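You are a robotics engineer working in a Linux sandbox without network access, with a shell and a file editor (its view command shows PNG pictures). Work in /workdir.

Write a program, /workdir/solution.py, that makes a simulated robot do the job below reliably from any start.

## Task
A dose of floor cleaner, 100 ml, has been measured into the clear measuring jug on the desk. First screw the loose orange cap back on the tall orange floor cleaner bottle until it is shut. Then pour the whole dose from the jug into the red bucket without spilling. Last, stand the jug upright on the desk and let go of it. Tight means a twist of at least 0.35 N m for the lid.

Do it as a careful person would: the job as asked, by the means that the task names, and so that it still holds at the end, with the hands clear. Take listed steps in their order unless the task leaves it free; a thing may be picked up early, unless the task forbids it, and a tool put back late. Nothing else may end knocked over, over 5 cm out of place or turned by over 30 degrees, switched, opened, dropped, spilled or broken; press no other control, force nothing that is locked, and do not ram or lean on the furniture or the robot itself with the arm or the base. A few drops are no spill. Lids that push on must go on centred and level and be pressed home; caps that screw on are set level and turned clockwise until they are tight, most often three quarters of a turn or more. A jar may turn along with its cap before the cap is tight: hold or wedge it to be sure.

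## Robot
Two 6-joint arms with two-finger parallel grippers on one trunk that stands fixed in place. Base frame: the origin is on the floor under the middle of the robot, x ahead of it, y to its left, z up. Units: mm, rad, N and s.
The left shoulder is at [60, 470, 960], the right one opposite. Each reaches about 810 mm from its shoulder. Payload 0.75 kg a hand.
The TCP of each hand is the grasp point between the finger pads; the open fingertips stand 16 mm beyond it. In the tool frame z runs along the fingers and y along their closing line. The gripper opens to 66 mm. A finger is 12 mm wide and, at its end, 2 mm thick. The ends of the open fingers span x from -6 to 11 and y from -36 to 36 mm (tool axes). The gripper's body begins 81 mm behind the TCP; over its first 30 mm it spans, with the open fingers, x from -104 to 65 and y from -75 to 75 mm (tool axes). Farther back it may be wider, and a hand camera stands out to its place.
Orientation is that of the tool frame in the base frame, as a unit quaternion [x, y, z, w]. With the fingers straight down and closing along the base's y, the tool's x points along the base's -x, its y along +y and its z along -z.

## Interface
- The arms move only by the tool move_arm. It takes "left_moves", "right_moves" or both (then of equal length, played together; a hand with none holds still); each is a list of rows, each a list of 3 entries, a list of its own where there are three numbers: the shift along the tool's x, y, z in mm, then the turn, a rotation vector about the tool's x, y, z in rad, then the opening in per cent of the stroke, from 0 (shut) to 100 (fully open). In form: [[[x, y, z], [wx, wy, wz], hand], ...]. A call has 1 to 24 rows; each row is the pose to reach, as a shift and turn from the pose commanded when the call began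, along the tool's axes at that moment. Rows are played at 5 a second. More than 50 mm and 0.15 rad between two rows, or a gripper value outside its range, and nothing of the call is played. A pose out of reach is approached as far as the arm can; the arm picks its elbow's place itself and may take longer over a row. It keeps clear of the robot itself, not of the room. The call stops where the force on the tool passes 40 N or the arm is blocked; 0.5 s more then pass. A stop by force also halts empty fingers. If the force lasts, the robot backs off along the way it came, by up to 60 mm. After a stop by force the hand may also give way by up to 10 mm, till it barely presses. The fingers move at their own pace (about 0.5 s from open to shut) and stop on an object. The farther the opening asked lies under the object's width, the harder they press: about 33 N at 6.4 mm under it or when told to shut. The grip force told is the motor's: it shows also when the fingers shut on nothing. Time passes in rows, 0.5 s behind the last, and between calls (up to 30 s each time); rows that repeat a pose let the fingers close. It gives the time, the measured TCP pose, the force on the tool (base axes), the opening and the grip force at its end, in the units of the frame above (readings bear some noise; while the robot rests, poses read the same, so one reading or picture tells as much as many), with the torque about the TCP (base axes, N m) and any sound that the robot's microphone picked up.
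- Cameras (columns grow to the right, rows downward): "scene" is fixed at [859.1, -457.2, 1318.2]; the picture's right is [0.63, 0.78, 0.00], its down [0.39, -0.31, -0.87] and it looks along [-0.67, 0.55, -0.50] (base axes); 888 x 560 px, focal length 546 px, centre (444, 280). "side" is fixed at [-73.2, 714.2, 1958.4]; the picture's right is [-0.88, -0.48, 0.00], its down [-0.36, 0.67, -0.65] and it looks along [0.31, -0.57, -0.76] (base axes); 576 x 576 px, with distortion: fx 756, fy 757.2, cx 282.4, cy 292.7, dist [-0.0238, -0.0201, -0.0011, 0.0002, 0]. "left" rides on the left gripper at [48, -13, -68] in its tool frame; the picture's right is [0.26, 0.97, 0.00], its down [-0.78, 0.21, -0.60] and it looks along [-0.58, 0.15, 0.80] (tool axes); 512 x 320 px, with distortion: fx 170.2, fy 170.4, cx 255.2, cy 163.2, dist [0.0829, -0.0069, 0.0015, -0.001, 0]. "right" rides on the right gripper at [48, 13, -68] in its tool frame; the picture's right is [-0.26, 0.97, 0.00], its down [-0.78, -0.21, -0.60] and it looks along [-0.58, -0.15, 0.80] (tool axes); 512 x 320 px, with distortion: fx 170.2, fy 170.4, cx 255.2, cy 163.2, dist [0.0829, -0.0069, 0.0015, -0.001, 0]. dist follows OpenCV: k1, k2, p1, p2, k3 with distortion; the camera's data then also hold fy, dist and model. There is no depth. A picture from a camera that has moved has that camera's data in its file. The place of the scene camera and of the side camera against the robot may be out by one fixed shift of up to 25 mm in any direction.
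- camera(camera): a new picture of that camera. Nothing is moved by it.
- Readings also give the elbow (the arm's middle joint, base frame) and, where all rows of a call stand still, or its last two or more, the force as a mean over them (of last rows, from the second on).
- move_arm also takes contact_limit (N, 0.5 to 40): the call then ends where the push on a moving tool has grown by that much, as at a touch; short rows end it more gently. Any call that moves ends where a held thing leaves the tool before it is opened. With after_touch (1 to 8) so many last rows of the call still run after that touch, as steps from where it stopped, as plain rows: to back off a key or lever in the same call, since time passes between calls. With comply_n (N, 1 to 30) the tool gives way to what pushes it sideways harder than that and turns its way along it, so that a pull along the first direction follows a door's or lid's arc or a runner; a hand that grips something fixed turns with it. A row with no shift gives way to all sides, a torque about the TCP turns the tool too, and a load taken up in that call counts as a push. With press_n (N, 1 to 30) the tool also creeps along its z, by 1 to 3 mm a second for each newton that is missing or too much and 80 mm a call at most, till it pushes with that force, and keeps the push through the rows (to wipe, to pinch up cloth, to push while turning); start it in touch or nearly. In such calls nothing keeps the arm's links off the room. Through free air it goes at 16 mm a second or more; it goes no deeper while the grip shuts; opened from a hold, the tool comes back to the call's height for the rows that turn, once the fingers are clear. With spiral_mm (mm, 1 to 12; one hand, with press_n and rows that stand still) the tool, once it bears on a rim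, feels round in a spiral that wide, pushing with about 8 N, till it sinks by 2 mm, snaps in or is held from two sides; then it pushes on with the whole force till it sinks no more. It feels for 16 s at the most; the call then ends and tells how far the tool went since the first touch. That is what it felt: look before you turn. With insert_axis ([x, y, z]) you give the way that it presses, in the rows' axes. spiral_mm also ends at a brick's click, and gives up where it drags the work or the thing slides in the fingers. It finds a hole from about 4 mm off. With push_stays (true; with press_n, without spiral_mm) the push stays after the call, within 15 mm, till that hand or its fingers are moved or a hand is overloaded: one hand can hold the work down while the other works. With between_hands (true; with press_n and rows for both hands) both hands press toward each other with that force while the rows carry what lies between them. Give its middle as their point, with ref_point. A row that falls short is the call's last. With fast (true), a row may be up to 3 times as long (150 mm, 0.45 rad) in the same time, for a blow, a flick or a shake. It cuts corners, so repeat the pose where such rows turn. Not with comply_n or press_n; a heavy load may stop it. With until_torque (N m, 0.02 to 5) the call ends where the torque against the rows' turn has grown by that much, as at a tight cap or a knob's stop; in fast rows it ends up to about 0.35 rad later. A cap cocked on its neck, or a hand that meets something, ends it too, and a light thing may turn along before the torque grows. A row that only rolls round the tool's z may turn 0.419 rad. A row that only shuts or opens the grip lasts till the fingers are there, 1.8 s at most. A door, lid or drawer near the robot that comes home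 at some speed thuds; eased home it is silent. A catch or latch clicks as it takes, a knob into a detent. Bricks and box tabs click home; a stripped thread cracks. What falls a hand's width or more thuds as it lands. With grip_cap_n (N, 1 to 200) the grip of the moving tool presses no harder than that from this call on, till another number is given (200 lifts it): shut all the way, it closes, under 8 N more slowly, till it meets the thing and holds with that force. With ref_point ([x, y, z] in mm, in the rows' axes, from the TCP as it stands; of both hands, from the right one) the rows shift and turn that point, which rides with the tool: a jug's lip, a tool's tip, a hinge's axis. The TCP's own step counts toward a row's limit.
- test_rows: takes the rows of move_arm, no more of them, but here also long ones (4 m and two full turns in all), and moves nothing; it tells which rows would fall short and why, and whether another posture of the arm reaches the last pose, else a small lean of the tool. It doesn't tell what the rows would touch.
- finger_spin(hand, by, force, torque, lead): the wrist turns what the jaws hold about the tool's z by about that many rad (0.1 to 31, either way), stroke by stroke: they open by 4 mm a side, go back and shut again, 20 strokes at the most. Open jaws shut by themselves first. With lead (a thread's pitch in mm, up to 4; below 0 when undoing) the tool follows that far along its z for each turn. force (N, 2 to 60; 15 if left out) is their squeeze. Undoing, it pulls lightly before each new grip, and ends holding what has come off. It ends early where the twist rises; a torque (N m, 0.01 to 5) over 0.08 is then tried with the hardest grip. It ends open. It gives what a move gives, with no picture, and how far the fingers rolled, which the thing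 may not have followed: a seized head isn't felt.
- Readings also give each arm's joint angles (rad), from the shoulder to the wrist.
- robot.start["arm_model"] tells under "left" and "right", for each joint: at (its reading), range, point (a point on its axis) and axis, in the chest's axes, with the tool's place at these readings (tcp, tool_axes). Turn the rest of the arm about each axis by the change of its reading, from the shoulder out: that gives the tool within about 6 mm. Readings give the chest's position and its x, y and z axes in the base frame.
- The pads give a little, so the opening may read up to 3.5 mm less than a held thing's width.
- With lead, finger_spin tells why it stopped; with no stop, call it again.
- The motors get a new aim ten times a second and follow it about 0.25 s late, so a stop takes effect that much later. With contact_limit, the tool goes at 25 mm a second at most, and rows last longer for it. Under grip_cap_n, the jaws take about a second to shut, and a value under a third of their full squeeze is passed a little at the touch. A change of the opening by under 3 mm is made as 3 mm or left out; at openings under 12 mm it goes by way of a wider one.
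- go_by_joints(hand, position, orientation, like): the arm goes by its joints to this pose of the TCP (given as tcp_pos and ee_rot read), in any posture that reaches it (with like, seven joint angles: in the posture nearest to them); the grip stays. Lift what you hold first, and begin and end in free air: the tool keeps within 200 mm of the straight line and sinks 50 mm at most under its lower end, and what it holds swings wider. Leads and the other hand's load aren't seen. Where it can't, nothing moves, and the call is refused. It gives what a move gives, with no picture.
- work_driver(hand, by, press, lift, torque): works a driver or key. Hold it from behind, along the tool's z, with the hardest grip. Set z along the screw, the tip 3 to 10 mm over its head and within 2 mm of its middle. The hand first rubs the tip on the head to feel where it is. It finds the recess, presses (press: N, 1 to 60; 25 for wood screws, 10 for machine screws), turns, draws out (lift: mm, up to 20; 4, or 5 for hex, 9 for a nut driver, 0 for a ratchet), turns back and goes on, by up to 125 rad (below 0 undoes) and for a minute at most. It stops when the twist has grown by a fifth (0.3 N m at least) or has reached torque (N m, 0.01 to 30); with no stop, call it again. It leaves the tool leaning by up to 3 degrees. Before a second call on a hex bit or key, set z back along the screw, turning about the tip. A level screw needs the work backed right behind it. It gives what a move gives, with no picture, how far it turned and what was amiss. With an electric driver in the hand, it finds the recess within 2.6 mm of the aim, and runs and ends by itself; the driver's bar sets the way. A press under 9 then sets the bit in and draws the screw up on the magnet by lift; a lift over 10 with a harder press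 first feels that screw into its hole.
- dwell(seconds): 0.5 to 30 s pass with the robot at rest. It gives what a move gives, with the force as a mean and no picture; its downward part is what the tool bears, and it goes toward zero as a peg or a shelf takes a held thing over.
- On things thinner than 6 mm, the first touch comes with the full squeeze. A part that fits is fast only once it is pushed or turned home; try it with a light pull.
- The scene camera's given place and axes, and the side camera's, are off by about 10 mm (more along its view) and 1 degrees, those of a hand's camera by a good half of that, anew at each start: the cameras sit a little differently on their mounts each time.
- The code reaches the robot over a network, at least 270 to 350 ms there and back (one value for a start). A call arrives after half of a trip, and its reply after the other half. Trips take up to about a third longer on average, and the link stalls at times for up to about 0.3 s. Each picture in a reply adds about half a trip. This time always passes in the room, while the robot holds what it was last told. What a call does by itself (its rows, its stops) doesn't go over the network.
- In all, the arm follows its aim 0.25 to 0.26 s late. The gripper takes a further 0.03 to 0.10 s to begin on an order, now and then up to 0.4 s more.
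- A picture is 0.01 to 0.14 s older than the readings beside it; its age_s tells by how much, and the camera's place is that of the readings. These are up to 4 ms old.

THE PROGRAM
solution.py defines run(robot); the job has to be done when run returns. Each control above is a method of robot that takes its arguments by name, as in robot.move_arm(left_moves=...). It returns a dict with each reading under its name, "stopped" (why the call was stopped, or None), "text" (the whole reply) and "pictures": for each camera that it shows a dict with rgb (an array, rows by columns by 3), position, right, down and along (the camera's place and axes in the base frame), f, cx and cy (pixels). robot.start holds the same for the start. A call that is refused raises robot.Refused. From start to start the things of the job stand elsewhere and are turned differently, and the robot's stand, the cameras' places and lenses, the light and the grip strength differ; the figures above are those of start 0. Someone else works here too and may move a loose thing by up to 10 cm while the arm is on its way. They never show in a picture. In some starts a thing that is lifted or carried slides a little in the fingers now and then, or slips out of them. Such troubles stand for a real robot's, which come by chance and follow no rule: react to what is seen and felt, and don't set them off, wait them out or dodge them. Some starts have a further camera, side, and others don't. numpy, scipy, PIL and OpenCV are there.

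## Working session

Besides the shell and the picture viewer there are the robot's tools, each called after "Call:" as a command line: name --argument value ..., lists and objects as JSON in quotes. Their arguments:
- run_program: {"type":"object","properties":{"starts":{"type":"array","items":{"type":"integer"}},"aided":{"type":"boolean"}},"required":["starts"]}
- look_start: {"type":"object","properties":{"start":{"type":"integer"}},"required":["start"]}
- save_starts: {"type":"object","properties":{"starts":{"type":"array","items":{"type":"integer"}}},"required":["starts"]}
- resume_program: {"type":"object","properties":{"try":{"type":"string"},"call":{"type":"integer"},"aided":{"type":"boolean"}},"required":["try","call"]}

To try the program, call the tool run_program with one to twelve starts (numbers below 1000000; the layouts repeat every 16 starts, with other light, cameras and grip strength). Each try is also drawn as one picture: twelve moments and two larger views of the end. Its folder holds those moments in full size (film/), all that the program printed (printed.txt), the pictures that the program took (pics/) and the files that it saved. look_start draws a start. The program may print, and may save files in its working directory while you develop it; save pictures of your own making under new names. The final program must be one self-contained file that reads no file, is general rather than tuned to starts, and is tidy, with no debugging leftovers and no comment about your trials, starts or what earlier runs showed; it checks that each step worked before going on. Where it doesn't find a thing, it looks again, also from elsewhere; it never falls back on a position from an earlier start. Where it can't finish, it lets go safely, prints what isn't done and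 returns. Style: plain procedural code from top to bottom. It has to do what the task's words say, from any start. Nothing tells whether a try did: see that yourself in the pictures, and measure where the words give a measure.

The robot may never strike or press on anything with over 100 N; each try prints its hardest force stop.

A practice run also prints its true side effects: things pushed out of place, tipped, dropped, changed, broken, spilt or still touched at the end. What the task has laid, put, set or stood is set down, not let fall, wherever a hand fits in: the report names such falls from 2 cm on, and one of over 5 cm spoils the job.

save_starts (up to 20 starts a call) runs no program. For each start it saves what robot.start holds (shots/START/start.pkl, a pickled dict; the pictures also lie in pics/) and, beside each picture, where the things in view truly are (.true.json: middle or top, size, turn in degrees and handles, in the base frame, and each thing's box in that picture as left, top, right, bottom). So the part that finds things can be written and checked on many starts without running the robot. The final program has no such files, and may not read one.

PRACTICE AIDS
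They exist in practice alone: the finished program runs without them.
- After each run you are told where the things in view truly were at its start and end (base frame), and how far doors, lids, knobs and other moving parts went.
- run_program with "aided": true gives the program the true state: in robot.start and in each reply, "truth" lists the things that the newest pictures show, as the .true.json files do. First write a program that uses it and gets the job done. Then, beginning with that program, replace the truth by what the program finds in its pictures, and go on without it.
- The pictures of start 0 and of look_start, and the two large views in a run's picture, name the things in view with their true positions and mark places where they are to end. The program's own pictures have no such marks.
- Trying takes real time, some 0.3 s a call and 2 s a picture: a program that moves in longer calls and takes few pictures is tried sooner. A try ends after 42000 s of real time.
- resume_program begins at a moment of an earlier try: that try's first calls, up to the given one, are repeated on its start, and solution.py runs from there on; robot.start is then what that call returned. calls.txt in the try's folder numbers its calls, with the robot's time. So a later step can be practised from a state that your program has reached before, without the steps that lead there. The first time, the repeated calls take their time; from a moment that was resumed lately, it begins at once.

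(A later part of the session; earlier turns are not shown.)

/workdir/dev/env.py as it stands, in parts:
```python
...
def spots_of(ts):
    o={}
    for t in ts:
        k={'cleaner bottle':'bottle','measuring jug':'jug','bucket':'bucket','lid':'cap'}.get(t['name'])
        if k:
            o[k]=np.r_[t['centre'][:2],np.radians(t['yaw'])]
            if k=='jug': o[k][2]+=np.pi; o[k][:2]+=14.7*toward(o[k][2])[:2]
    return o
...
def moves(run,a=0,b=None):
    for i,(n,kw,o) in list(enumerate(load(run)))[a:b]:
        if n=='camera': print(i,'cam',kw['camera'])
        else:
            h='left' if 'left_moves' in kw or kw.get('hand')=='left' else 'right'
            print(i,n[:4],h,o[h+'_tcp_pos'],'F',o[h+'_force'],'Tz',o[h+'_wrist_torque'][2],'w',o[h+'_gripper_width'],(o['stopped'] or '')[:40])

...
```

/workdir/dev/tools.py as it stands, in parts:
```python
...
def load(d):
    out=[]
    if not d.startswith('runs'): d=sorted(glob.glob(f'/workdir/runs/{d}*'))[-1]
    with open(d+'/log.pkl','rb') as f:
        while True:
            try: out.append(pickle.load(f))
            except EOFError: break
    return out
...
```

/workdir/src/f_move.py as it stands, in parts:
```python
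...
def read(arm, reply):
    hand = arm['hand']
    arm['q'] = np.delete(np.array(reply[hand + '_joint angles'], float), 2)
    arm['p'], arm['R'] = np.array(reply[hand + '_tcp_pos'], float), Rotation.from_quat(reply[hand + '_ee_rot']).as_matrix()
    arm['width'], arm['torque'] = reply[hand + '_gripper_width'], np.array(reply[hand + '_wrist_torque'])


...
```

Call:
run_program --starts '[2,3,4,5]' --aided true

```text
start 2: the program ran to its end; ended at 639 s after 346 calls; force stops 4, the hardest at 40 N; side effects: none; picture: runs/032_start2/film.png
truly, at the start (base frame, mm): cleaner bottle middle [465.0, -48.0, 854.0], turned 180.0 degrees; measuring jug middle [429.0, 66.0, 802.0], turned 4.0 degrees; bucket middle [450.0, 290.0, 862.0], turned -90.0 degrees; office desk top [450.0, 130.0, 730.0], turned -90.0 degrees; bucket handle middle [326.0, 290.0, 968.0], turned to 93.0 degrees (shut 93.0, open -93.0); keyboard mail key middle [478.0, -476.0, 746.0], slid to -0.0 (shut 0.0, open 2.0)
truly, at the end (base frame, mm): cleaner bottle middle [414.0, -52.0, 854.0], turned 155.0 degrees; measuring jug middle [429.0, 66.0, 802.0], turned 4.0 degrees; bucket middle [450.0, 290.0, 862.0], turned -90.0 degrees; office desk top [450.0, 130.0, 730.0], turned -90.0 degrees; bucket handle middle [326.0, 290.0, 968.0], turned to 93.0 degrees (shut 93.0, open -93.0)
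truly, parts that move: bucket handle turns from 93 (shut) to -93 (open) degrees: 93 at the start, 93 to 93 on the way, 93 at the end; keyboard mail key slides from 0 (shut) to 2 (open) mm: -0 at the start, -0 to -0 on the way, -0 at the end; printer scan key slides from 0 (shut) to 2 (open) mm: -0 at the start, -0 to -0 on the way, -0 at the end; printer copy key slides from 0 (shut) to 2 (open) mm: -0 at the start, -0 to -0 on the way, -0 at the end; printer power key slides from 0 (shut) to 2 (open) mm: -0 at the start, -0 to -0 on the way, -0 at the end; keyboard space key slides from 0 (shut) to 2 (open) mm: -0 at the start, -0 to -0 on the way, -0 at the end; keyboard z key slides from 0 (shut) to 2 (open) mm: -0 at the start, -0 to -0 on the way, -0 at the end; keyboard x key slides from 0 (shut) to 2 (open) mm: -0 at the start, -0 to -0 on the way, -0 at the end
  ! 25 ['stopped in row 3 (right hand): the force on the tool passed its limit ']
Trouble in putting the cap on: the right arm was stopped on its way.
  ! 28 ['stopped in row 2 (right hand): the force on the tool passed its limit ']
The right arm is not clear yet: the right arm was stopped on its way.
  ! 33 ['stopped in row 3 (right hand): the force on the tool passed its limit ']
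The right arm is not clear yet: the right arm was stopped on its way.
 felt True 9; felt True 8; felt True 6 lid u18 s-0 z986 t23; felt True 14 lid u-1 s-1 z982 t3; felt True 12 lid u-6 s-1 z981 t3;hook True #156
Trouble in screwing the cap tight: there is no room for both hands at the bottle.
Trouble in screwing the cap tight: there is no room for both hands at the bottle.
 sight#182 shut [-35. -23.] -10; sight#187 shut [-31. -21.] 6; sight#197 shut [-29. -26.] -9; sight#203 shut [-31.  -4.] -5;Trouble in screwing the cap tight: the fingers missed the cap.
The left arm is not clear yet: there is no clear way for the left arm.
  ! 265 ['stopped in row 7 (right hand): the force on the tool passed its limit ']
 stroke 0.46 False; stroke 2.40 False; stroke 2.10 True; stroke 1.20 False; stroke 0.03 True;Trouble in pouring the dose: there is no room to take the jug and pour.
Trouble in pouring the dose: there is no room to take the jug and pour.
Trouble in pouring the dose: there is no room to take the jug and pour.
Trouble in pouring the dose: there is no room to take the jug and pour.
Not done: pouring the dose; standing the jug on the desk

start 3: the program ran to its end; ended at 412 s after 209 calls; force stops 0; side effects: none; picture: runs/032_start3/film.png
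truly, at the start (base frame, mm): cleaner bottle middle [430.0, -118.0, 854.0], turned 137.0 degrees; measuring jug middle [386.0, 38.0, 802.0], turned -176.0 degrees; bucket middle [412.0, 258.0, 862.0], turned -88.0 degrees; office desk top [400.0, 80.0, 730.0], turned -90.0 degrees; bucket handle middle [288.0, 254.0, 968.0], turned to 93.0 degrees (shut 93.0, open -93.0); keyboard print key middle [431.0, -474.0, 746.0], slid to -0.0 (shut 0.0, open 2.0); keyboard mail key middle [428.0, -526.0, 746.0], slid to -0.0 (shut 0.0, open 2.0); keyboard save key middle [435.0, -422.0, 746.0], slid to -0.0 (shut 0.0, open 2.0); keyboard m key middle [457.0, -477.0, 746.0], slid to -0.0 (shut 0.0, open 2.0); keyboard n key middle [458.0, -458.0, 746.0], slid to -0.0 (shut 0.0, open 2.0); keyboard back key middle [455.0, -506.0, 746.0], slid to -0.0 (shut 0.0, open 2.0); keyboard b key middle [460.0, -439.0, 746.0], slid to -0.0 (shut 0.0, open 2.0); keyboard enter key middle [453.0, -534.0, 746.0], slid to -0.0 (shut 0.0, open 2.0); keyboard v key middle [461.0, -420.0, 746.0], slid to -0.0 (shut 0.0, open 2.0); keyboard space key middle [438.0, -370.0, 746.0], slid to -0.0 (shut 0.0, open 2.0); keyboard c key middle [462.0, -401.0, 746.0], slid to -0.0 (shut 0.0, open 2.0)
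truly, at the end (base frame, mm): cleaner bottle middle [428.0, -117.0, 854.0], turned 137.0 degrees; measuring jug middle [387.0, 40.0, 802.0], turned -179.0 degrees; bucket middle [412.0, 258.0, 862.0], turned -88.0 degrees; office desk top [400.0, 80.0, 730.0], turned -90.0 degrees; bucket handle middle [288.0, 254.0, 968.0], turned to 93.0 degrees (shut 93.0, open -93.0); lid middle [428.0, -117.0, 970.0], turned -42.0 degrees
truly, parts that move: bucket handle turns from 93 (shut) to -93 (open) degrees: 93 at the start, 93 to 93 on the way, 93 at the end; keyboard print key slides from 0 (shut) to 2 (open) mm: -0 at the start, -0 to -0 on the way, -0 at the end; keyboard mail key slides from 0 (shut) to 2 (open) mm: -0 at the start, -0 to -0 on the way, -0 at the end; keyboard save key slides from 0 (shut) to 2 (open) mm: -0 at the start, -0 to -0 on the way, -0 at the end; keyboard m key slides from 0 (shut) to 2 (open) mm: -0 at the start, -0 to -0 on the way, -0 at the end; keyboard n key slides from 0 (shut) to 2 (open) mm: -0 at the start, -0 to -0 on the way, -0 at the end; keyboard back key slides from 0 (shut) to 2 (open) mm: -0 at the start, -0 to -0 on the way, -0 at the end; keyboard b key slides from 0 (shut) to 2 (open) mm: -0 at the start, -0 to -0 on the way, -0 at the end
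 felt True 10 lid u13 s2 z987 t22; felt True 4 lid u-1 s1 z974 t6;hook True #74
 stroke 2.40 False; stroke 2.22 True; stroke 0.04 True;Trouble in pouring the dose: the jug cannot be found.
 blue 0.85; blue 0.58; felt True 8;The cap is tight, the dose is in the bucket and the jug stands on the desk.

start 4: the program ran to its end; ended at 808 s after 445 calls; force stops 0; side effects: none; picture: runs/032_start4/film.png
truly, at the start (base frame, mm): cleaner bottle middle [487.0, -86.0, 854.0], turned -52.0 degrees; measuring jug middle [395.0, 90.0, 802.0], turned 180.0 degrees; bucket middle [450.0, 290.0, 862.0], turned -90.0 degrees; office desk top [450.0, 130.0, 730.0], turned -90.0 degrees; bucket handle middle [326.0, 290.0, 968.0], turned to 93.0 degrees (shut 93.0, open -93.0); keyboard mail key middle [478.0, -476.0, 746.0], slid to -0.0 (shut 0.0, open 2.0)
truly, at the end (base frame, mm): cleaner bottle middle [470.0, -134.0, 854.0], turned -50.0 degrees; measuring jug middle [421.0, 81.0, 802.0], turned 177.0 degrees; bucket middle [450.0, 290.0, 862.0], turned -90.0 degrees; office desk top [450.0, 130.0, 730.0], turned -90.0 degrees; bucket handle middle [326.0, 290.0, 968.0], turned to 93.0 degrees (shut 93.0, open -93.0); lid middle [470.0, -134.0, 970.0], turned 31.0 degrees
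truly, parts that move: bucket handle turns from 93 (shut) to -93 (open) degrees: 93 at the start, 93 to 93 on the way, 93 at the end; keyboard mail key slides from 0 (shut) to 2 (open) mm: -0 at the start, -0 to -0 on the way, -0 at the end; printer scan key slides from 0 (shut) to 2 (open) mm: -0 at the start, -0 to -0 on the way, -0 at the end; printer copy key slides from 0 (shut) to 2 (open) mm: -0 at the start, -0 to -0 on the way, -0 at the end; printer power key slides from 0 (shut) to 2 (open) mm: -0 at the start, -0 to -0 on the way, -0 at the end; keyboard space key slides from 0 (shut) to 2 (open) mm: -0 at the start, -0 to -0 on the way, -0 at the end; keyboard z key slides from 0 (shut) to 2 (open) mm: -0 at the start, -0 to -0 on the way, -0 at the end; keyboard x key slides from 0 (shut) to 2 (open) mm: -0 at the start, -0 to -0 on the way, -0 at the end
 felt True 8; felt True 15 lid u22 s0 z984 t28; felt True 16 lid u4 s-1 z973 t2; felt True 15 lid u0 s0 z973 t0; felt True 15 lid u3 s0 z973 t2;hook False #98
Trouble in putting the cap on: the cap does not go over the neck.
 felt True 8;Trouble in putting the cap on: a pose is out of reach.
 felt True 14 lid u22 s-1 z984 t27; felt True 15 lid u3 s-1 z973 t2; felt True 14 lid u1 s1 z973 t0; felt True 14 lid u2 s2 z973 t1;hook False #191
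Trouble in putting the cap on: the cap does not go over the neck.
 felt True 8; felt True 8; sight#269 bottle [19. -4.] -12; felt True 8 lid u17 s-3 z986 t25; felt True 10 lid u3 s-1 z975 t2;hook True #310
 sight#322 shut [34. 24.] -2; sight#327 shut [34. 23.] 3; stroke 2.41 False; stroke 2.18 True; stroke 0.02 True; sight#387 jug [-5. 22.] -26; sight#392 jug [-4. 19.] -23; blue 0.84; blue 0.52; felt True 1;The cap is tight, the dose is in the bucket and the jug stands on the desk.

start 5: the program ran to its end; ended at 363 s after 186 calls; force stops 0; side effects: none; picture: runs/032_start5/film.png
truly, at the start (base frame, mm): cleaner bottle middle [423.0, -118.0, 854.0], turned -34.0 degrees; measuring jug middle [471.0, 32.0, 802.0], turned -7.0 degrees; bucket middle [398.0, 248.0, 862.0], turned -179.0 degrees; office desk top [400.0, 80.0, 730.0], turned -90.0 degrees; bucket handle middle [396.0, 372.0, 968.0], turned to 93.0 degrees (shut 93.0, open -93.0); keyboard print key middle [431.0, -474.0, 746.0], slid to -0.0 (shut 0.0, open 2.0); keyboard mail key middle [428.0, -526.0, 746.0], slid to -0.0 (shut 0.0, open 2.0); keyboard save key middle [435.0, -422.0, 746.0], slid to -0.0 (shut 0.0, open 2.0); keyboard m key middle [457.0, -477.0, 746.0], slid to -0.0 (shut 0.0, open 2.0); keyboard n key middle [458.0, -458.0, 746.0], slid to -0.0 (shut 0.0, open 2.0); keyboard back key middle [455.0, -506.0, 746.0], slid to -0.0 (shut 0.0, open 2.0); keyboard b key middle [460.0, -439.0, 746.0], slid to -0.0 (shut 0.0, open 2.0); keyboard enter key middle [453.0, -534.0, 746.0], slid to -0.0 (shut 0.0, open 2.0); keyboard v key middle [461.0, -420.0, 746.0], slid to -0.0 (shut 0.0, open 2.0); keyboard space key middle [438.0, -370.0, 746.0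], slid to -0.0 (shut 0.0, open 2.0); keyboard c key middle [462.0, -401.0, 746.0], slid to -0.0 (shut 0.0, open 2.0)
truly, at the end (base frame, mm): cleaner bottle middle [412.0, -84.0, 854.0], turned -47.0 degrees; measuring jug middle [471.0, 32.0, 802.0], turned -7.0 degrees; bucket middle [398.0, 248.0, 862.0], turned -179.0 degrees; office desk top [400.0, 80.0, 730.0], turned -90.0 degrees; bucket handle middle [396.0, 372.0, 968.0], turned to 93.0 degrees (shut 93.0, open -93.0); lid middle [412.0, -84.0, 970.0], turned -71.0 degrees
truly, parts that move: bucket handle turns from 93 (shut) to -93 (open) degrees: 93 at the start, 93 to 93 on the way, 93 at the end; keyboard print key slides from 0 (shut) to 2 (open) mm: -0 at the start, -0 to -0 on the way, -0 at the end; keyboard mail key slides from 0 (shut) to 2 (open) mm: -0 at the start, -0 to -0 on the way, -0 at the end; keyboard save key slides from 0 (shut) to 2 (open) mm: -0 at the start, -0 to -0 on the way, -0 at the end; keyboard m key slides from 0 (shut) to 2 (open) mm: -0 at the start, -0 to -0 on the way, -0 at the end; keyboard n key slides from 0 (shut) to 2 (open) mm: -0 at the start, -0 to -0 on the way, -0 at the end; keyboard back key slides from 0 (shut) to 2 (open) mm: -0 at the start, -0 to -0 on the way, -0 at the end; keyboard b key slides from 0 (shut) to 2 (open) mm: -0 at the start, -0 to -0 on the way, -0 at the end
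 felt True 12 lid u18 s-2 z986 t23; felt True 6 lid u-1 s-4 z973 t2;hook True #64
 sight#75 shut [-30.  -1.] -14; stroke 2.40 False; stroke 2.40 False; stroke 0.59 True; stroke 0.03 True;Trouble in pouring the dose: the jug cannot be found.
Trouble in pouring the dose: there is no room to take the jug and pour.
Trouble in pouring the dose: there is no room to take the jug and pour.
Trouble in pouring the dose: there is no room to take the jug and pour.
Not done: pouring the dose; standing the jug on the desk
```

```bash
cd /workdir
python3 -c "
exec(open('dev/env.py').read())
moves('runs/032_start2',6,36)"; python3 dev/rep.py runs/032_start2 1 24 3 | cut -c1-150
```

```text
6 move right [351.8, -170.0, 1111.8] F [-13.9, -12.7, -14.1] Tz -0.06 w 66.0 
7 cam right
8 move right [452.3, -68.8, 1053.1] F [-5.1, -7.7, -0.6] Tz 0.03 w 66.0 
9 cam right
10 move right [449.1, -59.3, 1014.3] F [24.6, 26.4, 10.1] Tz 0.0 w 66.0 
11 move right [449.9, -62.5, 1020.3] F [22.8, 27.9, 9.9] Tz -0.09 w 66.0 
12 move right [449.2, -61.7, 1021.9] F [-11.7, -14.1, -4.2] Tz 0.01 w 66.0 
13 move right [449.3, -60.8, 1018.4] F [-20.9, -23.3, -10.3] Tz 0.02 w 66.0 
14 cam right
15 move right [457.3, -59.8, 984.7] F [3.8, 5.5, 7.6] Tz 0.0 w 66.0 
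16 move right [458.4, -60.2, 983.6] F [2.4, 3.1, 5.2] Tz -0.1 w 66.0 
17 move right [458.7, -60.2, 984.9] F [-20.7, -21.8, -8.5] Tz 0.01 w 66.0 
18 move right [458.8, -57.2, 990.2] F [-4.6, -5.4, -8.6] Tz 0.02 w 66.0 
19 move right [459.4, -58.4, 973.3] F [4.3, 6.9, 7.3] Tz -0.02 w 66.0 
20 move right [459.5, -58.6, 973.0] F [0.0, 0.9, 5.4] Tz -0.04 w 32.8 
21 move right [457.7, -60.9, 978.6] F [-24.3, -26.1, -14.2] Tz -0.01 w 32.8 
22 move right [461.6, -58.5, 995.4] F [-9.8, -10.9, -15.2] Tz 0.05 w 32.8 
23 move right [461.6, -58.5, 989.5] F [20.8, 22.1, 2.9] Tz 0.0 w 32.8 
24 move right [459.2, -59.0, 985.7] F [2.6, 1.5, -9.3] Tz 0.05 w 32.8 
25 move right [448.7, -59.4, 975.4] F [-22.1, -23.9, -15.6] Tz 0.0 w 32.8 stopped in row 3 (right hand): the force
26 move left [242.7, 440.9, 1173.9] F [2.6, -1.3, 3.8] Tz -0.06 w 66.0 
27 move right [461.6, -58.5, 975.0] F [-23.6, -24.3, -12.3] Tz 0.01 w 32.8 
28 move right [459.0, -59.8, 974.7] F [-8.2, -9.9, -4.9] Tz 0.03 w 32.8 stopped in row 2 (right hand): the force
29 move right [458.9, -59.0, 981.2] F [-15.2, -16.7, -15.3] Tz 0.06 w 32.8 
30 move right [458.3, -57.7, 981.4] F [5.1, 7.2, -4.8] Tz -0.03 w 32.8 
31 move right [460.1, -57.6, 981.6] F [18.3, 20.6, 0.3] Tz -0.1 w 32.8 
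32 move right [461.0, -59.4, 982.0] F [18.5, 22.4, -4.2] Tz -0.01 w 32.8 
33 move right [459.3, -60.1, 979.9] F [-13.7, -15.6, -9.4] Tz 0.05 w 32.8 stopped in row 3 (right hand): the force
34 move right [459.1, -60.9, 981.8] F [-5.6, -5.5, -14.0] Tz 0.01 w 32.8 
35 move right [460.3, -59.9, 984.8] F [-5.0, -5.6, -14.5] Tz -0.02 w 32.8 
2 side fix [4.83 0.   0.01] bucket[ 0. 17.] bottle[-7. 23.] jug[-4. 20.] cap[ 364. -108.] | missing []
3 scene fix [-5.51 -0.02  0.01] bucket[  6. -17.] bottle[  6. -13.] jug[  6. -17.] cap[ 376. -147.] | missing []
5 right fix [-3.35  0.03 -0.01] bucket[  9. -17.] bottle[ -2. -16.] jug[  1. -15.] | missing ['cap']
7 right fix [-7.8   0.04 -0.02] bucket[ 16. -17.] bottle[  1. -14.] jug[  5. -13.] cap[ 0. -9.] | missing []
9 right fix [-9.    0.01  0.02] bottle[ -9. -11.] jug[-10. -18.] | missing ['bucket', 'cap']
14 right fix [-6.    0.01  0.02] bottle[  2. -13.] jug[  2. -21.] | missing ['bucket', 'cap']
Trouble in putting the cap on: the right arm was stopped on its way.
The right arm is not clear yet: the right arm was stopped on its way.
The right arm is not clear yet: the right arm was stopped on its way.
end: past
```

View /workdir/dev/v.png

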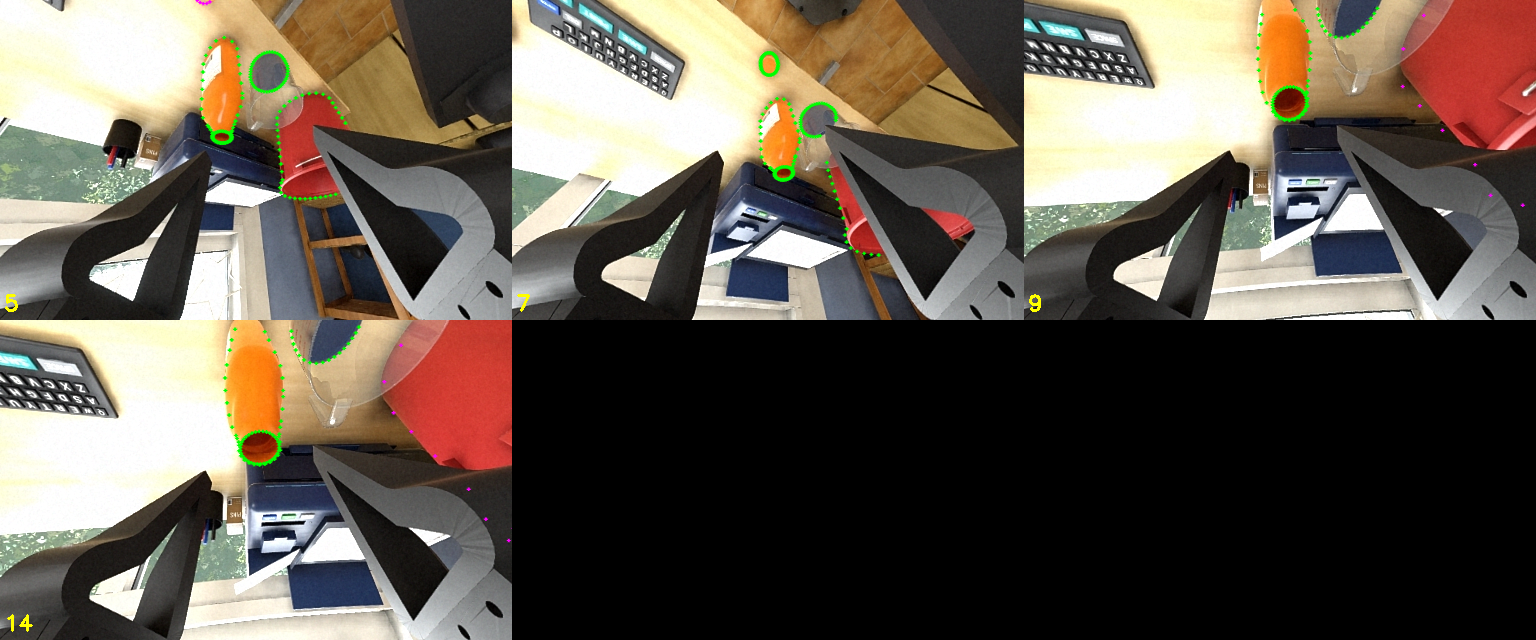

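```bash
cd /workdir && cat > /tmp/f.py <<'E'
exec(open('dev/env.py').read())
for r in ('032_start2','032_start3','032_start4','032_start5','019_start1'):
    D=[]
    for n,kw,o in load('runs/'+r)[1:]:
        if n!='move_arm': continue
        h='left' if 'left_moves' in kw else 'right'
        D.append((o[h+'_joint angles'][3],np.linalg.norm(o[h+'_force'])))
    D=np.array(D); print(r,[ '%.1f:%.0f'%(a,D[(D[:,0]>=a)&(D[:,0]<a+.1),1].max(initial=0)) for a in np.arange(.4,1.5,.1)])
L=load('runs/032_start2'); print(L[25][2]['right_joint angles'],L[265][2]['right_joint angles'],L[265][2]['right_force'])
E
python3 /tmp/f.py; python3 dev/rep.py runs/032_start2 157 400 4 | cut -c1-130
```

```text
032_start2 ['0.4:39', '0.5:40', '0.6:37', '0.7:38', '0.8:37', '0.9:10', '1.0:31', '1.1:29', '1.2:26', '1.3:21', '1.4:21']
032_start3 ['0.4:27', '0.5:0', '0.6:0', '0.7:30', '0.8:31', '0.9:28', '1.0:24', '1.1:24', '1.2:23', '1.3:21', '1.4:21']
032_start4 ['0.4:34', '0.5:37', '0.6:29', '0.7:38', '0.8:37', '0.9:35', '1.0:31', '1.1:24', '1.2:25', '1.3:21', '1.4:23']
032_start5 ['0.4:0', '0.5:33', '0.6:0', '0.7:33', '0.8:33', '0.9:15', '1.0:29', '1.1:26', '1.2:24', '1.3:21', '1.4:20']
019_start1 ['0.4:0', '0.5:22', '0.6:0', '0.7:32', '0.8:32', '0.9:28', '1.0:24', '1.1:26', '1.2:24', '1.3:20', '1.4:16']
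[0.859, 0.686, 0.0, 0.831, -0.131, 1.478, 0.597] [0.852, 0.808, 0.0, 0.527, -0.026, 1.831, -0.74] [6.0, 7.0, 1.8]
Trouble in putting the cap on: the right arm was stopped on its way.
The right arm is not clear yet: the right arm was stopped on its way.
The right arm is not clear yet: the right arm was stopped on its way.
159 side fix [9.42 0.01 0.02] bucket[-7. 21.] shut[-14.  29.] jug[-12.  26.] | missing []
160 scene fix [-9.57 -0.04  0.01] bucket[ 15. -44.] shut[ 14. -37.] jug[ 15. -43.] | missing []
163 right fix [-6.14  0.04 -0.02] bucket[ 18. -17.] shut[  4. -13.] jug[  8. -15.] | missing []
Trouble in screwing the cap tight: there is no room for both hands at the bottle.
167 side fix [12.16  0.01  0.02] bucket[-9. 22.] shut[-17.  31.] jug[-15.  28.] | missing []
168 scene fix [-9.49 -0.04  0.01] bucket[ 14. -41.] shut[ 13. -35.] jug[ 14. -41.] | missing []
170 right fix [-7.17  0.03 -0.02] bucket[ 18. -17.] shut[  3. -14.] jug[  9. -15.] | missing []
Trouble in screwing the cap tight: there is no room for both hands at the bottle.
174 side fix [11.94  0.01  0.02] bucket[-10.  23.] shut[-18.  32.] jug[-16.  29.] | missing []
175 scene fix [-9.2  -0.04  0.01] bucket[ 13. -43.] shut[ 12. -36.] jug[ 13. -42.] | missing []
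177 right fix [-4.43  0.04 -0.02] bucket[ 18. -14.] shut[-26. -29.] jug[  8. -14.] | missing []
181 left fix [-9.8   0.01  0.06] shut[ 9. -6.] | missing ['bucket', 'jug']
182 scene fix [-9.2  -0.04  0.01] shut[ 13. -36.] | missing []
187 left fix [ 5.84 -0.01  0.17] shut[-29. -31.] | missing ['bucket', 'jug']
196 right fix [-8.8   0.04 -0.01] bucket[ 18. -10.] shut[ 3. -6.] | missing ['jug']
197 scene fix [-9.2  -0.04  0.01] shut[ 15. -34.] | missing []
202 right fix [2.69 0.02 0.01] bucket[-23. -42.] | missing ['jug', 'shut']
203 right fix [-5.16 -0.05 -0.03] shut[-24. -54.] | missing []
Trouble in screwing the cap tight: the fingers missed the cap.
The left arm is not clear yet: there is no clear way for the left arm.
227 side fix [9.41 0.01 0.02] bucket[-7. 22.] shut[-15.  30.] jug[-13.  27.] | missing []
228 scene fix [-9.77 -0.04  0.01] bucket[ 13. -40.] shut[ 12. -33.] jug[ 14. -39.] | missing []
230 right fix [ 4.31  0.02 -0.01] bucket[ 14. -19.] shut[ -1. -17.] jug[  5. -17.] | missing []
234 left fix [-4.29  0.05  0.02] shut[-16.  -8.] | missing ['bucket', 'jug']
239 left fix [-2.8   0.05  0.02] shut[ -0. -18.] | missing ['bucket', 'jug']
248 right fix [ 3.29  0.01 -0.01] bucket[ 15. -16.] jug[  6. -13.] | missing ['shut']
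249 right fix [ 1.21 -0.03 -0.01] shut[  3. -17.] | missing []
254 right fix [-8.42  0.04 -0.  ] bucket[11. -6.] shut[-1. -6.] | missing ['jug']
308 side fix [8.89 0.   0.02] bucket[-6. 18.] shut[-13.  25.] jug[-11.  22.] | missing []
309 scene fix [-7.86 -0.02  0.02] bucket[  0. -17.] shut[ -0. -14.] jug[ -1. -16.] | missing []
311 left fix [3.47 0.02 0.03] shut[ 3. 12.] jug[-0. 10.] | missing ['bucket']
313 left fix [ 1.   -0.04  0.05] bucket[-8. -6.] | missing ['shut', 'jug']
Trouble in pouring the dose: there is no room to take the jug and pour.
317 side fix [8.34 0.   0.02] bucket[-8. 19.] shut[-14.  26.] jug[-12.  23.] | missing []
318 scene fix [-6.5  -0.02  0.02] bucket[  4. -16.] shut[  3. -14.] jug[  3. -16.] | missing []
320 left fix [3.34 0.04 0.04] shut[-4. 24.] jug[-8. 20.] | missing ['bucket']
322 left fix [-1.54 -0.04  0.02] bucket[-0. -4.] | missing ['shut', 'jug']
Trouble in pouring the dose: there is no room to take the jug and pour.
326 side fix [8.64 0.01 0.01] bucket[-3. 19.] shut[-11.  26.] jug[-9. 23.] | missing []
327 scene fix [-6.89 -0.02  0.02] bucket[  3. -14.] shut[  3. -12.] jug[  2. -14.] | missing []
329 left fix [2.64 0.02 0.04] shut[-1. 17.] jug[-5. 14.] | missing ['bucket']
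331 left fix [ 0.01 -0.04  0.05] bucket[-6. -4.] | missing ['shut', 'jug']
Trouble in pouring the dose: there is no room to take the jug and pour.
335 side fix [7.94 0.01 0.02] bucket[-8. 21.] shut[-16.  29.] jug[-14.  26.] | missing []
336 scene fix [-6.41 -0.03  0.02] bucket[  1. -19.] shut[  0. -17.] jug[ -0. -19.] | missing []
338 left fix [4.07 0.05 0.05] shut[-7. 30.] jug[-10.  26.] | missing ['bucket']
340 left fix [ 0.19 -0.04  0.04] bucket[-7. -5.] | missing ['shut', 'jug']
Trouble in pouring the dose: there is no room to take the jug and pour.
Not done: pouring the dose; standing the jug on the desk
```

View /workdir/dev/v.png

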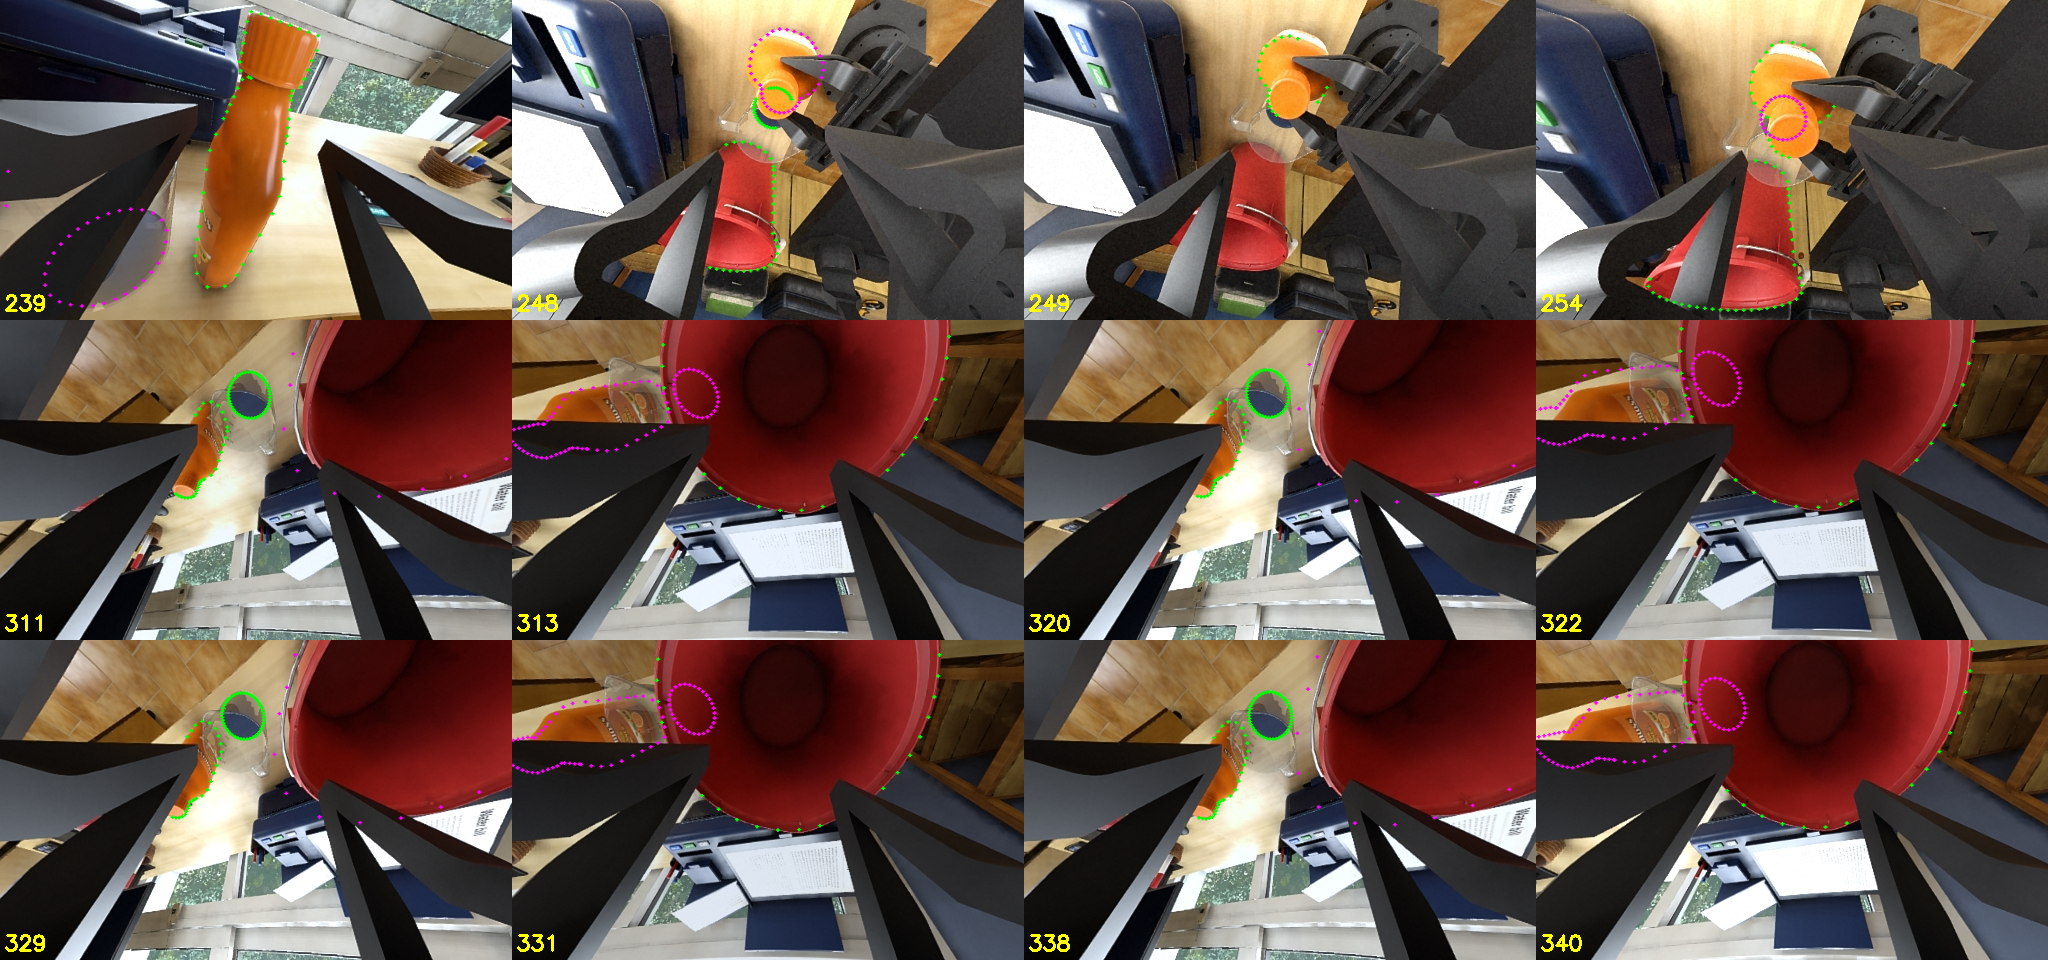

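```bash
cd /workdir && python3 dev/rep.py runs/032_start5 1 140 4 | cut -c1-130 | grep -v -E "side|scene"; python3 - <<'E'
exec(open('/workdir/dev/env.py').read())
for r in ('032_start5','032_start4','032_start3'):
    last={}
    for i,(n,kw,o) in enumerate(load('runs/'+r)):
        for k,s in spots_of(o.get('truth') or []).items():
            if k!='cap' and (k not in last or np.linalg.norm(s[:2]-last[k][:2])>7): print(r,i,k,s[:2].round(),np.degrees(s[2]).round(),end='; '); last[k]=s
    print()
E
```

```text
5 right fix [-4.44  0.01  0.01] bucket[ 6. -2.] bottle[-2. -5.] jug[-0. -6.] | missing ['cap']
7 right fix [0.21 0.   0.01] bottle[ 5. -6.] jug[  6. -10.] cap[ 3. -7.] | missing ['bucket']
9 right fix [-5.63  0.01  0.04] bucket[ -6. -18.] cap[-7. -2.] | missing ['bottle', 'jug']
14 right fix [-5.09  0.01  0.04] cap[ 4. -5.] | missing ['bucket', 'bottle', 'jug']
21 right fix [-6.56  0.    0.04] bottle[-10.   1.] jug[-10.  -2.] | missing ['bucket']
70 right fix [-1.92  0.01  0.01] bucket[ 6. -2.] shut[-1. -4.] jug[ 1. -6.] | missing []
74 left fix [-13.84  -0.02  -0.06] shut[29. -3.] | missing ['bucket', 'jug']
80 left fix [-3.66 -0.02  0.03] shut[-22.   6.] | missing ['bucket', 'jug']
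87 right fix [-1.06  0.    0.01] bucket[13. -8.] shut[-1. -4.] jug[  4. -11.] | missing []
92 right fix [-3.32 -0.03  0.02] shut[-2. -8.] jug[ -2. -24.] | missing ['bucket']
138 left fix [ 1.16 -0.   -0.02] shut[-8.  9.] | missing ['bucket', 'jug']
140 left fix [-3.7  -0.02 -0.03] bucket[ 3. -1.] shut[-8. -4.] | missing ['jug']
end: past
032_start5 0 bottle [ 423. -118.] -34.0; 032_start5 0 jug [456.  34.] 173.0; 032_start5 0 bucket [398. 248.] -179.0; 032_start5 65 bottle [413. -98.] -37.0; 032_start5 114 bottle [412. -89.] -48.0; 
032_start4 0 bottle [487. -86.] -52.0; 032_start4 0 jug [410.  90.] 360.0; 032_start4 0 bucket [450. 290.] -90.0; 032_start4 25 bottle [469. -96.] -52.0; 032_start4 99 bottle [ 467. -104.] -52.0; 032_start4 187 bottle [ 469. -111.] -52.0; 032_start4 237 bottle [ 480. -132.] -52.0; 032_start4 364 bottle [ 474. -136.] -50.0; 032_start4 399 jug [395. 106.] 5.0; 032_start4 402 jug [309.  76.] 26.0; 032_start4 403 jug [255. 109.] 52.0; 032_start4 405 jug [370. 142.] 79.0; 032_start4 407 jug [424. 197.] 97.0; 032_start4 408 jug [429. 250.] 118.0; 032_start4 409 jug [432. 238.] 250.0; 032_start4 411 jug [425. 226.] 102.0; 032_start4 412 jug [400. 190.] 83.0; 032_start4 413 jug [298. 155.] 51.0; 032_start4 414 jug [412.  68.] 3.0; 032_start4 415 jug [417. 100.] 5.0; 032_start4 417 jug [423.  87.] 6.0; 032_start4 432 jug [436.  80.] 357.0; 
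032_start3 0 bottle [ 430. -118.] 137.0; 032_start3 0 jug [401.  39.] 4.0; 032_start3 0 bucket [412. 258.] -88.0; 032_start3 180 jug [404.  23.] 0.0; 032_start3 183 jug [349.  43.] 10.0; 032_start3 184 jug [203. 145.] 31.0; 032_start3 186 jug [295. 139.] 46.0; 032_start3 188 jug [347. 164.] 50.0; 032_start3 189 jug [366. 182.] 281.0; 032_start3 190 jug [368. 194.] 271.0; 032_start3 193 jug [314. 164.] 59.0; 032_start3 194 jug [214. 160.] 31.0; 032_start3 195 jug [404.  17.] 360.0; 032_start3 196 jug [405.  32.] 359.0; 032_start3 199 jug [401.  39.] 1.0; 
```

View /workdir/dev/v.png

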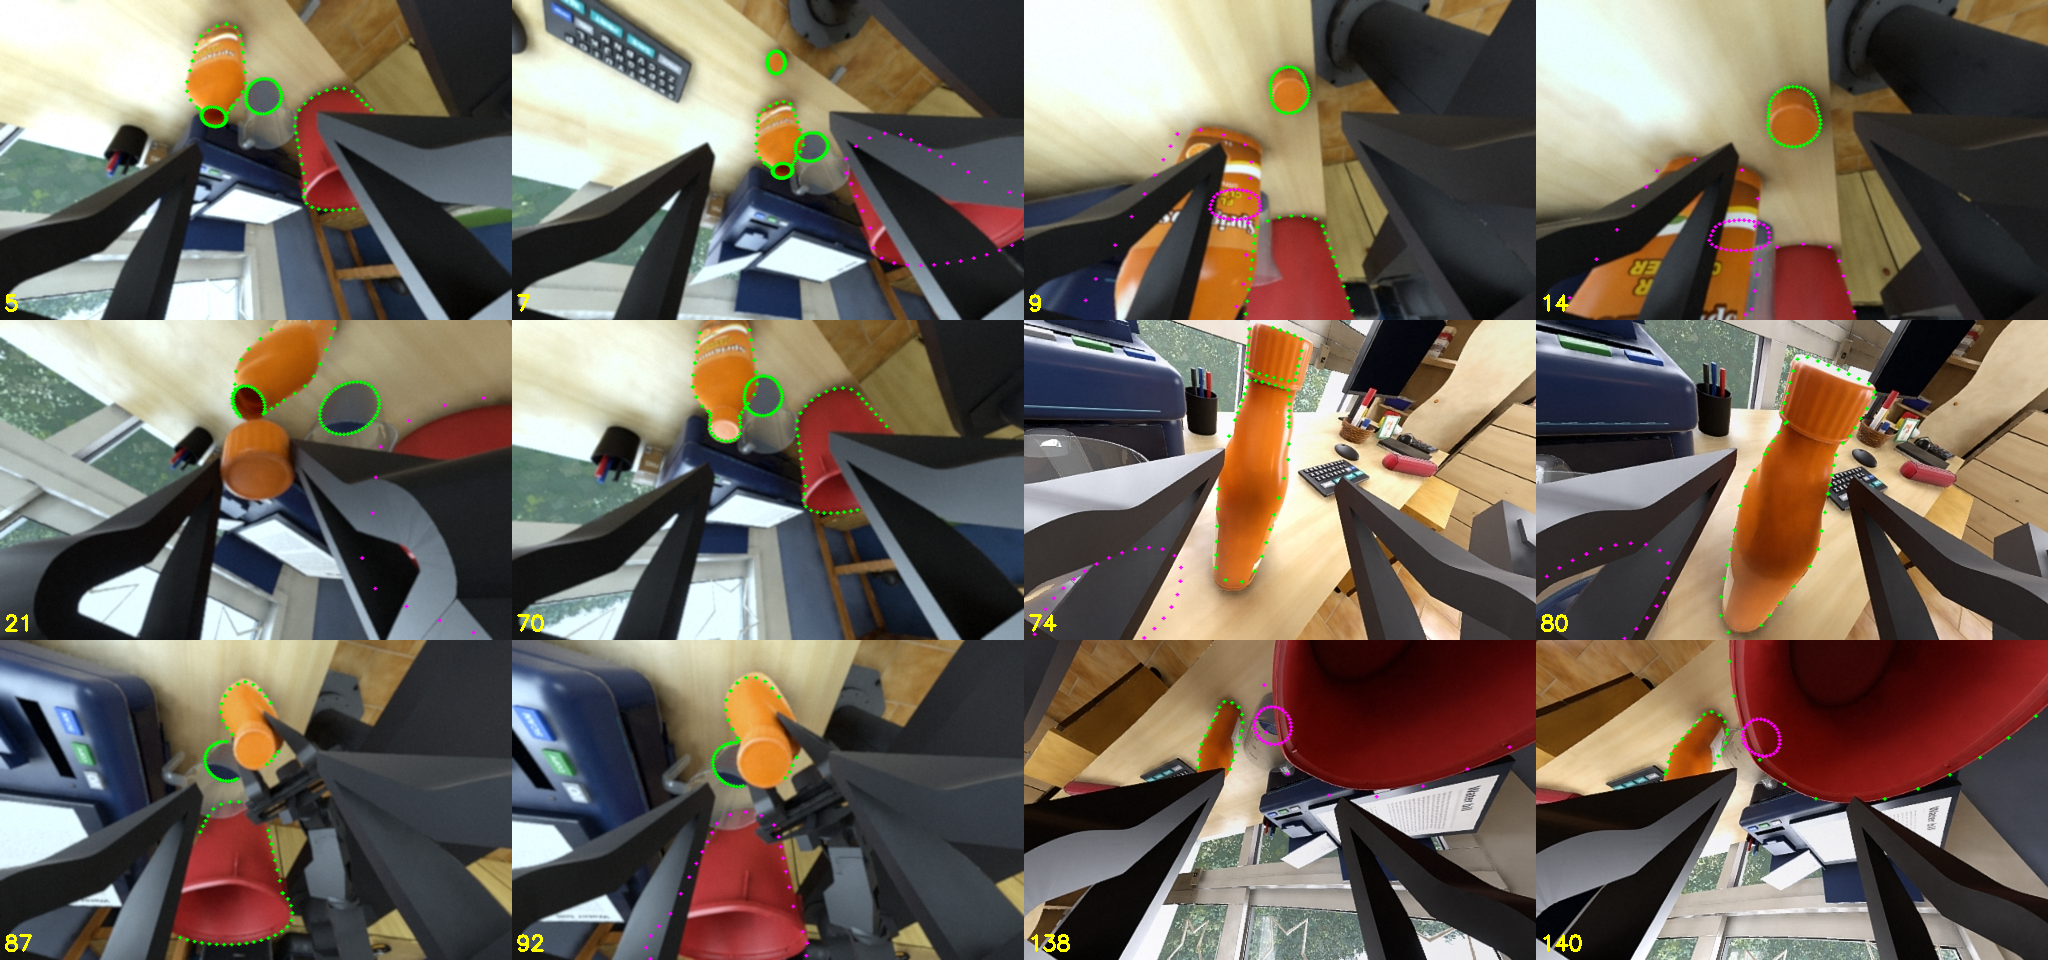

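```bash
cd /workdir && python3 - <<'E'
exec(open('/workdir/dev/env.py').read())
def trk(r,a,b,names=('cleaner bottle','lid')):
    for i,(n,kw,o) in list(enumerate(load('runs/'+r)))[a:b]:
        if n=='camera': print(i,'cam');continue
        h='left' if 'left_moves' in kw else 'right'
        print(i,h[0],np.round(o[h+'_tcp_pos']),'w%.0f'%o[h+'_gripper_width'],[(np.round(t['centre']).astype(int).tolist(),t['yaw'],t['tilt']) for t in o.get('truth') or [] if t['name'] in names])
trk('032_start5',58,68); trk('032_start5',82,86)
trk('032_start4',396,402,('measuring jug',));trk('032_start4',415,419,('measuring jug',)); trk('032_start4',428,436,('measuring jug',))
E
grep -n "" runs/032_start5/calls.txt | sed -n 66,72p | cut -c1-100
```

```text
58 r [ 423. -115.  993.] w38 [([424, -115, 855], -34.0, 1), ([425, -112, 978], -138.0, 2)]
59 r [ 423. -115.  991.] w38 [([424, -115, 855], -34.0, 1), ([425, -112, 976], -138.0, 2)]
60 r [ 423. -114.  990.] w38 [([424, -115, 855], -34.0, 2), ([425, -111, 975], -138.0, 2)]
61 r [ 423. -114.  988.] w38 [([422, -113, 855], -34.0, 1), ([425, -111, 973], -138.0, 1)]
62 r [ 423. -114.  988.] w38 [([422, -112, 855], -34.0, 1), ([425, -111, 973], -138.0, 1)]
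63 r [ 423. -113.  988.] w38 [([423, -112, 855], -34.0, 1), ([425, -111, 973], -138.0, 1)]
64 r [ 423. -112.  988.] w38 [([423, -112, 855], -34.0, 2), ([426, -110, 973], -137.0, 2)]
65 r [ 423. -112.  988.] w66 [([413, -98, 855], -37.0, 1), ([415, -100, 973], -140.0, 1)]
66 r [ 408. -121. 1062.] w66 [([411, -96, 854], -37.0, 0), ([411, -96, 973], -140.0, 0)]
67 cam
82 l [411. -80. 937.] w66 [([411, -96, 854], -37.0, 0), ([411, -96, 973], -140.0, 0)]
83 l [420. -88. 936.] w66 [([411, -96, 854], -37.0, 0), ([411, -96, 973], -140.0, 0)]
84 l [420. -88. 936.] w42 [([411, -96, 854], -37.0, 0), ([411, -96, 973], -140.0, 0)]
85 r [ 415. -200. 1128.] w66 [([412, -96, 854], -37.0, 0), ([412, -96, 973], -140.0, 0)]
396 l [322.  61. 885.] w50 [([395, 90, 802], 180.0, 0)]
397 l [328.  63. 872.] w50 [([395, 90, 802], 180.0, 0)]
398 l [329.  63. 872.] w21 [([395, 85, 803], -175.0, 0)]
399 l [323.  84. 886.] w21 [([380, 105, 810], -175.0, 7)]
400 cam
401 cam
415 l [324.  78. 878.] w21 [([402, 99, 822], -175.0, 13)]
416 cam
417 l [330.  64. 885.] w21 [([408, 85, 828], -174.0, 13)]
418 l [330.  64. 885.] w21 [([408, 84, 828], -174.0, 13)]
428 l [328.  64. 865.] w21 [([406, 84, 808], -175.0, 12)]
429 l [328.  64. 865.] w21 [([406, 85, 808], -175.0, 12)]
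430 l [328.  64. 865.] w21 [([406, 84, 808], -175.0, 13)]
431 l [328.  63. 865.] w21 [([406, 84, 808], -175.0, 13)]
432 l [329.  64. 863.] w50 [([421, 81, 802], 177.0, 0)]
433 l [297.  62. 931.] w50 [([421, 81, 802], 177.0, 0)]
434 l [ 312.  375. 1147.] w50 [([421, 81, 802], 177.0, 0)]
435 l [ 244.  438. 1174.] w50 [([421, 81, 802], 177.0, 0)]
66:66 96.4 s camera
67:67 99.2 s move_arm
68:68 101.3 s move_arm
69:69 101.6 s camera
70:70 102.5 s camera
71:71 106.0 s move_arm
72:72 106.3 s camera
```

```bash
cd /workdir && python3 dev/rep.py runs/032_start4 315 393 4 | cut -c1-130 | grep -v -E "side|scene"; cp dev/v.png /tmp/a.png;  python3 dev/rep.py runs/032_start3 125 178 4 | cut -c1-130 | grep -v -E "side|scene"; python3 -c "
import cv2,numpy as np
a=cv2.imread('/tmp/a.png');b=cv2.imread('/workdir/dev/v.png');cv2.imwrite('/workdir/dev/v.png',cv2.resize(np.vstack([a,b]),None,fx=.8,fy=.8,interpolation=cv2.INTER_AREA))"
```

```text
Trouble in putting the cap on: the cap does not go over the neck.
Trouble in putting the cap on: a pose is out of reach.
Trouble in putting the cap on: the cap does not go over the neck.
317 right fix [-1.48 -0.01  0.03] bucket[-0. -1.] shut[-7. -0.] jug[-4. -2.] | missing []
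321 left fix [-2.35 -0.07  0.03] shut[-40. -25.] | missing ['bucket', 'jug']
327 left fix [ 3.25 -0.04  0.04] shut[-8.  1.] | missing ['bucket', 'jug']
336 right fix [-1.39 -0.01  0.01] bucket[12. -3.] shut[ 3. -1.] | missing ['jug']
340 right fix [-5.75 -0.01  0.01] bucket[  1. -10.] shut[-7. -0.] | missing ['jug']
380 left fix [-2.39 -0.    0.  ] jug[25. -5.] | missing ['bucket', 'shut']
382 left fix [-4.59  0.    0.  ] jug[22. -3.] | missing ['bucket', 'shut']
384 left fix [-0.95 -0.    0.08] bucket[ -2. -11.] shut[-21.  -8.] jug[-10.  -9.] | missing []
387 left fix [-25.52   0.     0.  ] jug[ -6. -32.] | missing ['bucket', 'shut']
392 left fix [-23.37   0.     0.  ] jug[-11.  -7.] | missing ['bucket', 'shut']
end: past
144 left fix [1.17 0.1  0.02] shut[-19.  58.] jug[-23.  47.] | missing ['bucket']
146 left fix [-0.62 -0.01  0.  ] bucket[-10.  -3.] | missing ['shut', 'jug']
148 left fix [-1.29  0.    0.  ] bucket[-17.  -1.] | missing ['shut', 'jug']
150 left fix [ 6.32 -0.01 -0.02] shut[-0. 17.] jug[  4. -10.] | missing ['bucket']
152 left fix [28.17  0.08  0.07] shut[-39.  37.] jug[  16. -487.] | missing ['bucket']
154 left fix [10.82  0.02 -0.04] shut[19. -4.] | missing ['bucket', 'jug']
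Trouble in pouring the dose: the jug cannot be found.
161 left fix [ 1.78 -0.01 -0.05] shut[ 25. -17.] jug[ 18. -16.] | missing ['bucket']
163 left fix [-0.52  0.   -0.  ] jug[-3. -9.] | missing ['bucket', 'shut']
165 left fix [-1.61  0.06  0.04] bucket[-13.  13.] | missing ['shut', 'jug']
168 left fix [-0.81  0.   -0.  ] jug[-6.  3.] | missing ['bucket', 'shut']
173 left fix [-4.75  0.   -0.  ] jug[-2. -8.] | missing ['bucket', 'shut']
end: past
```

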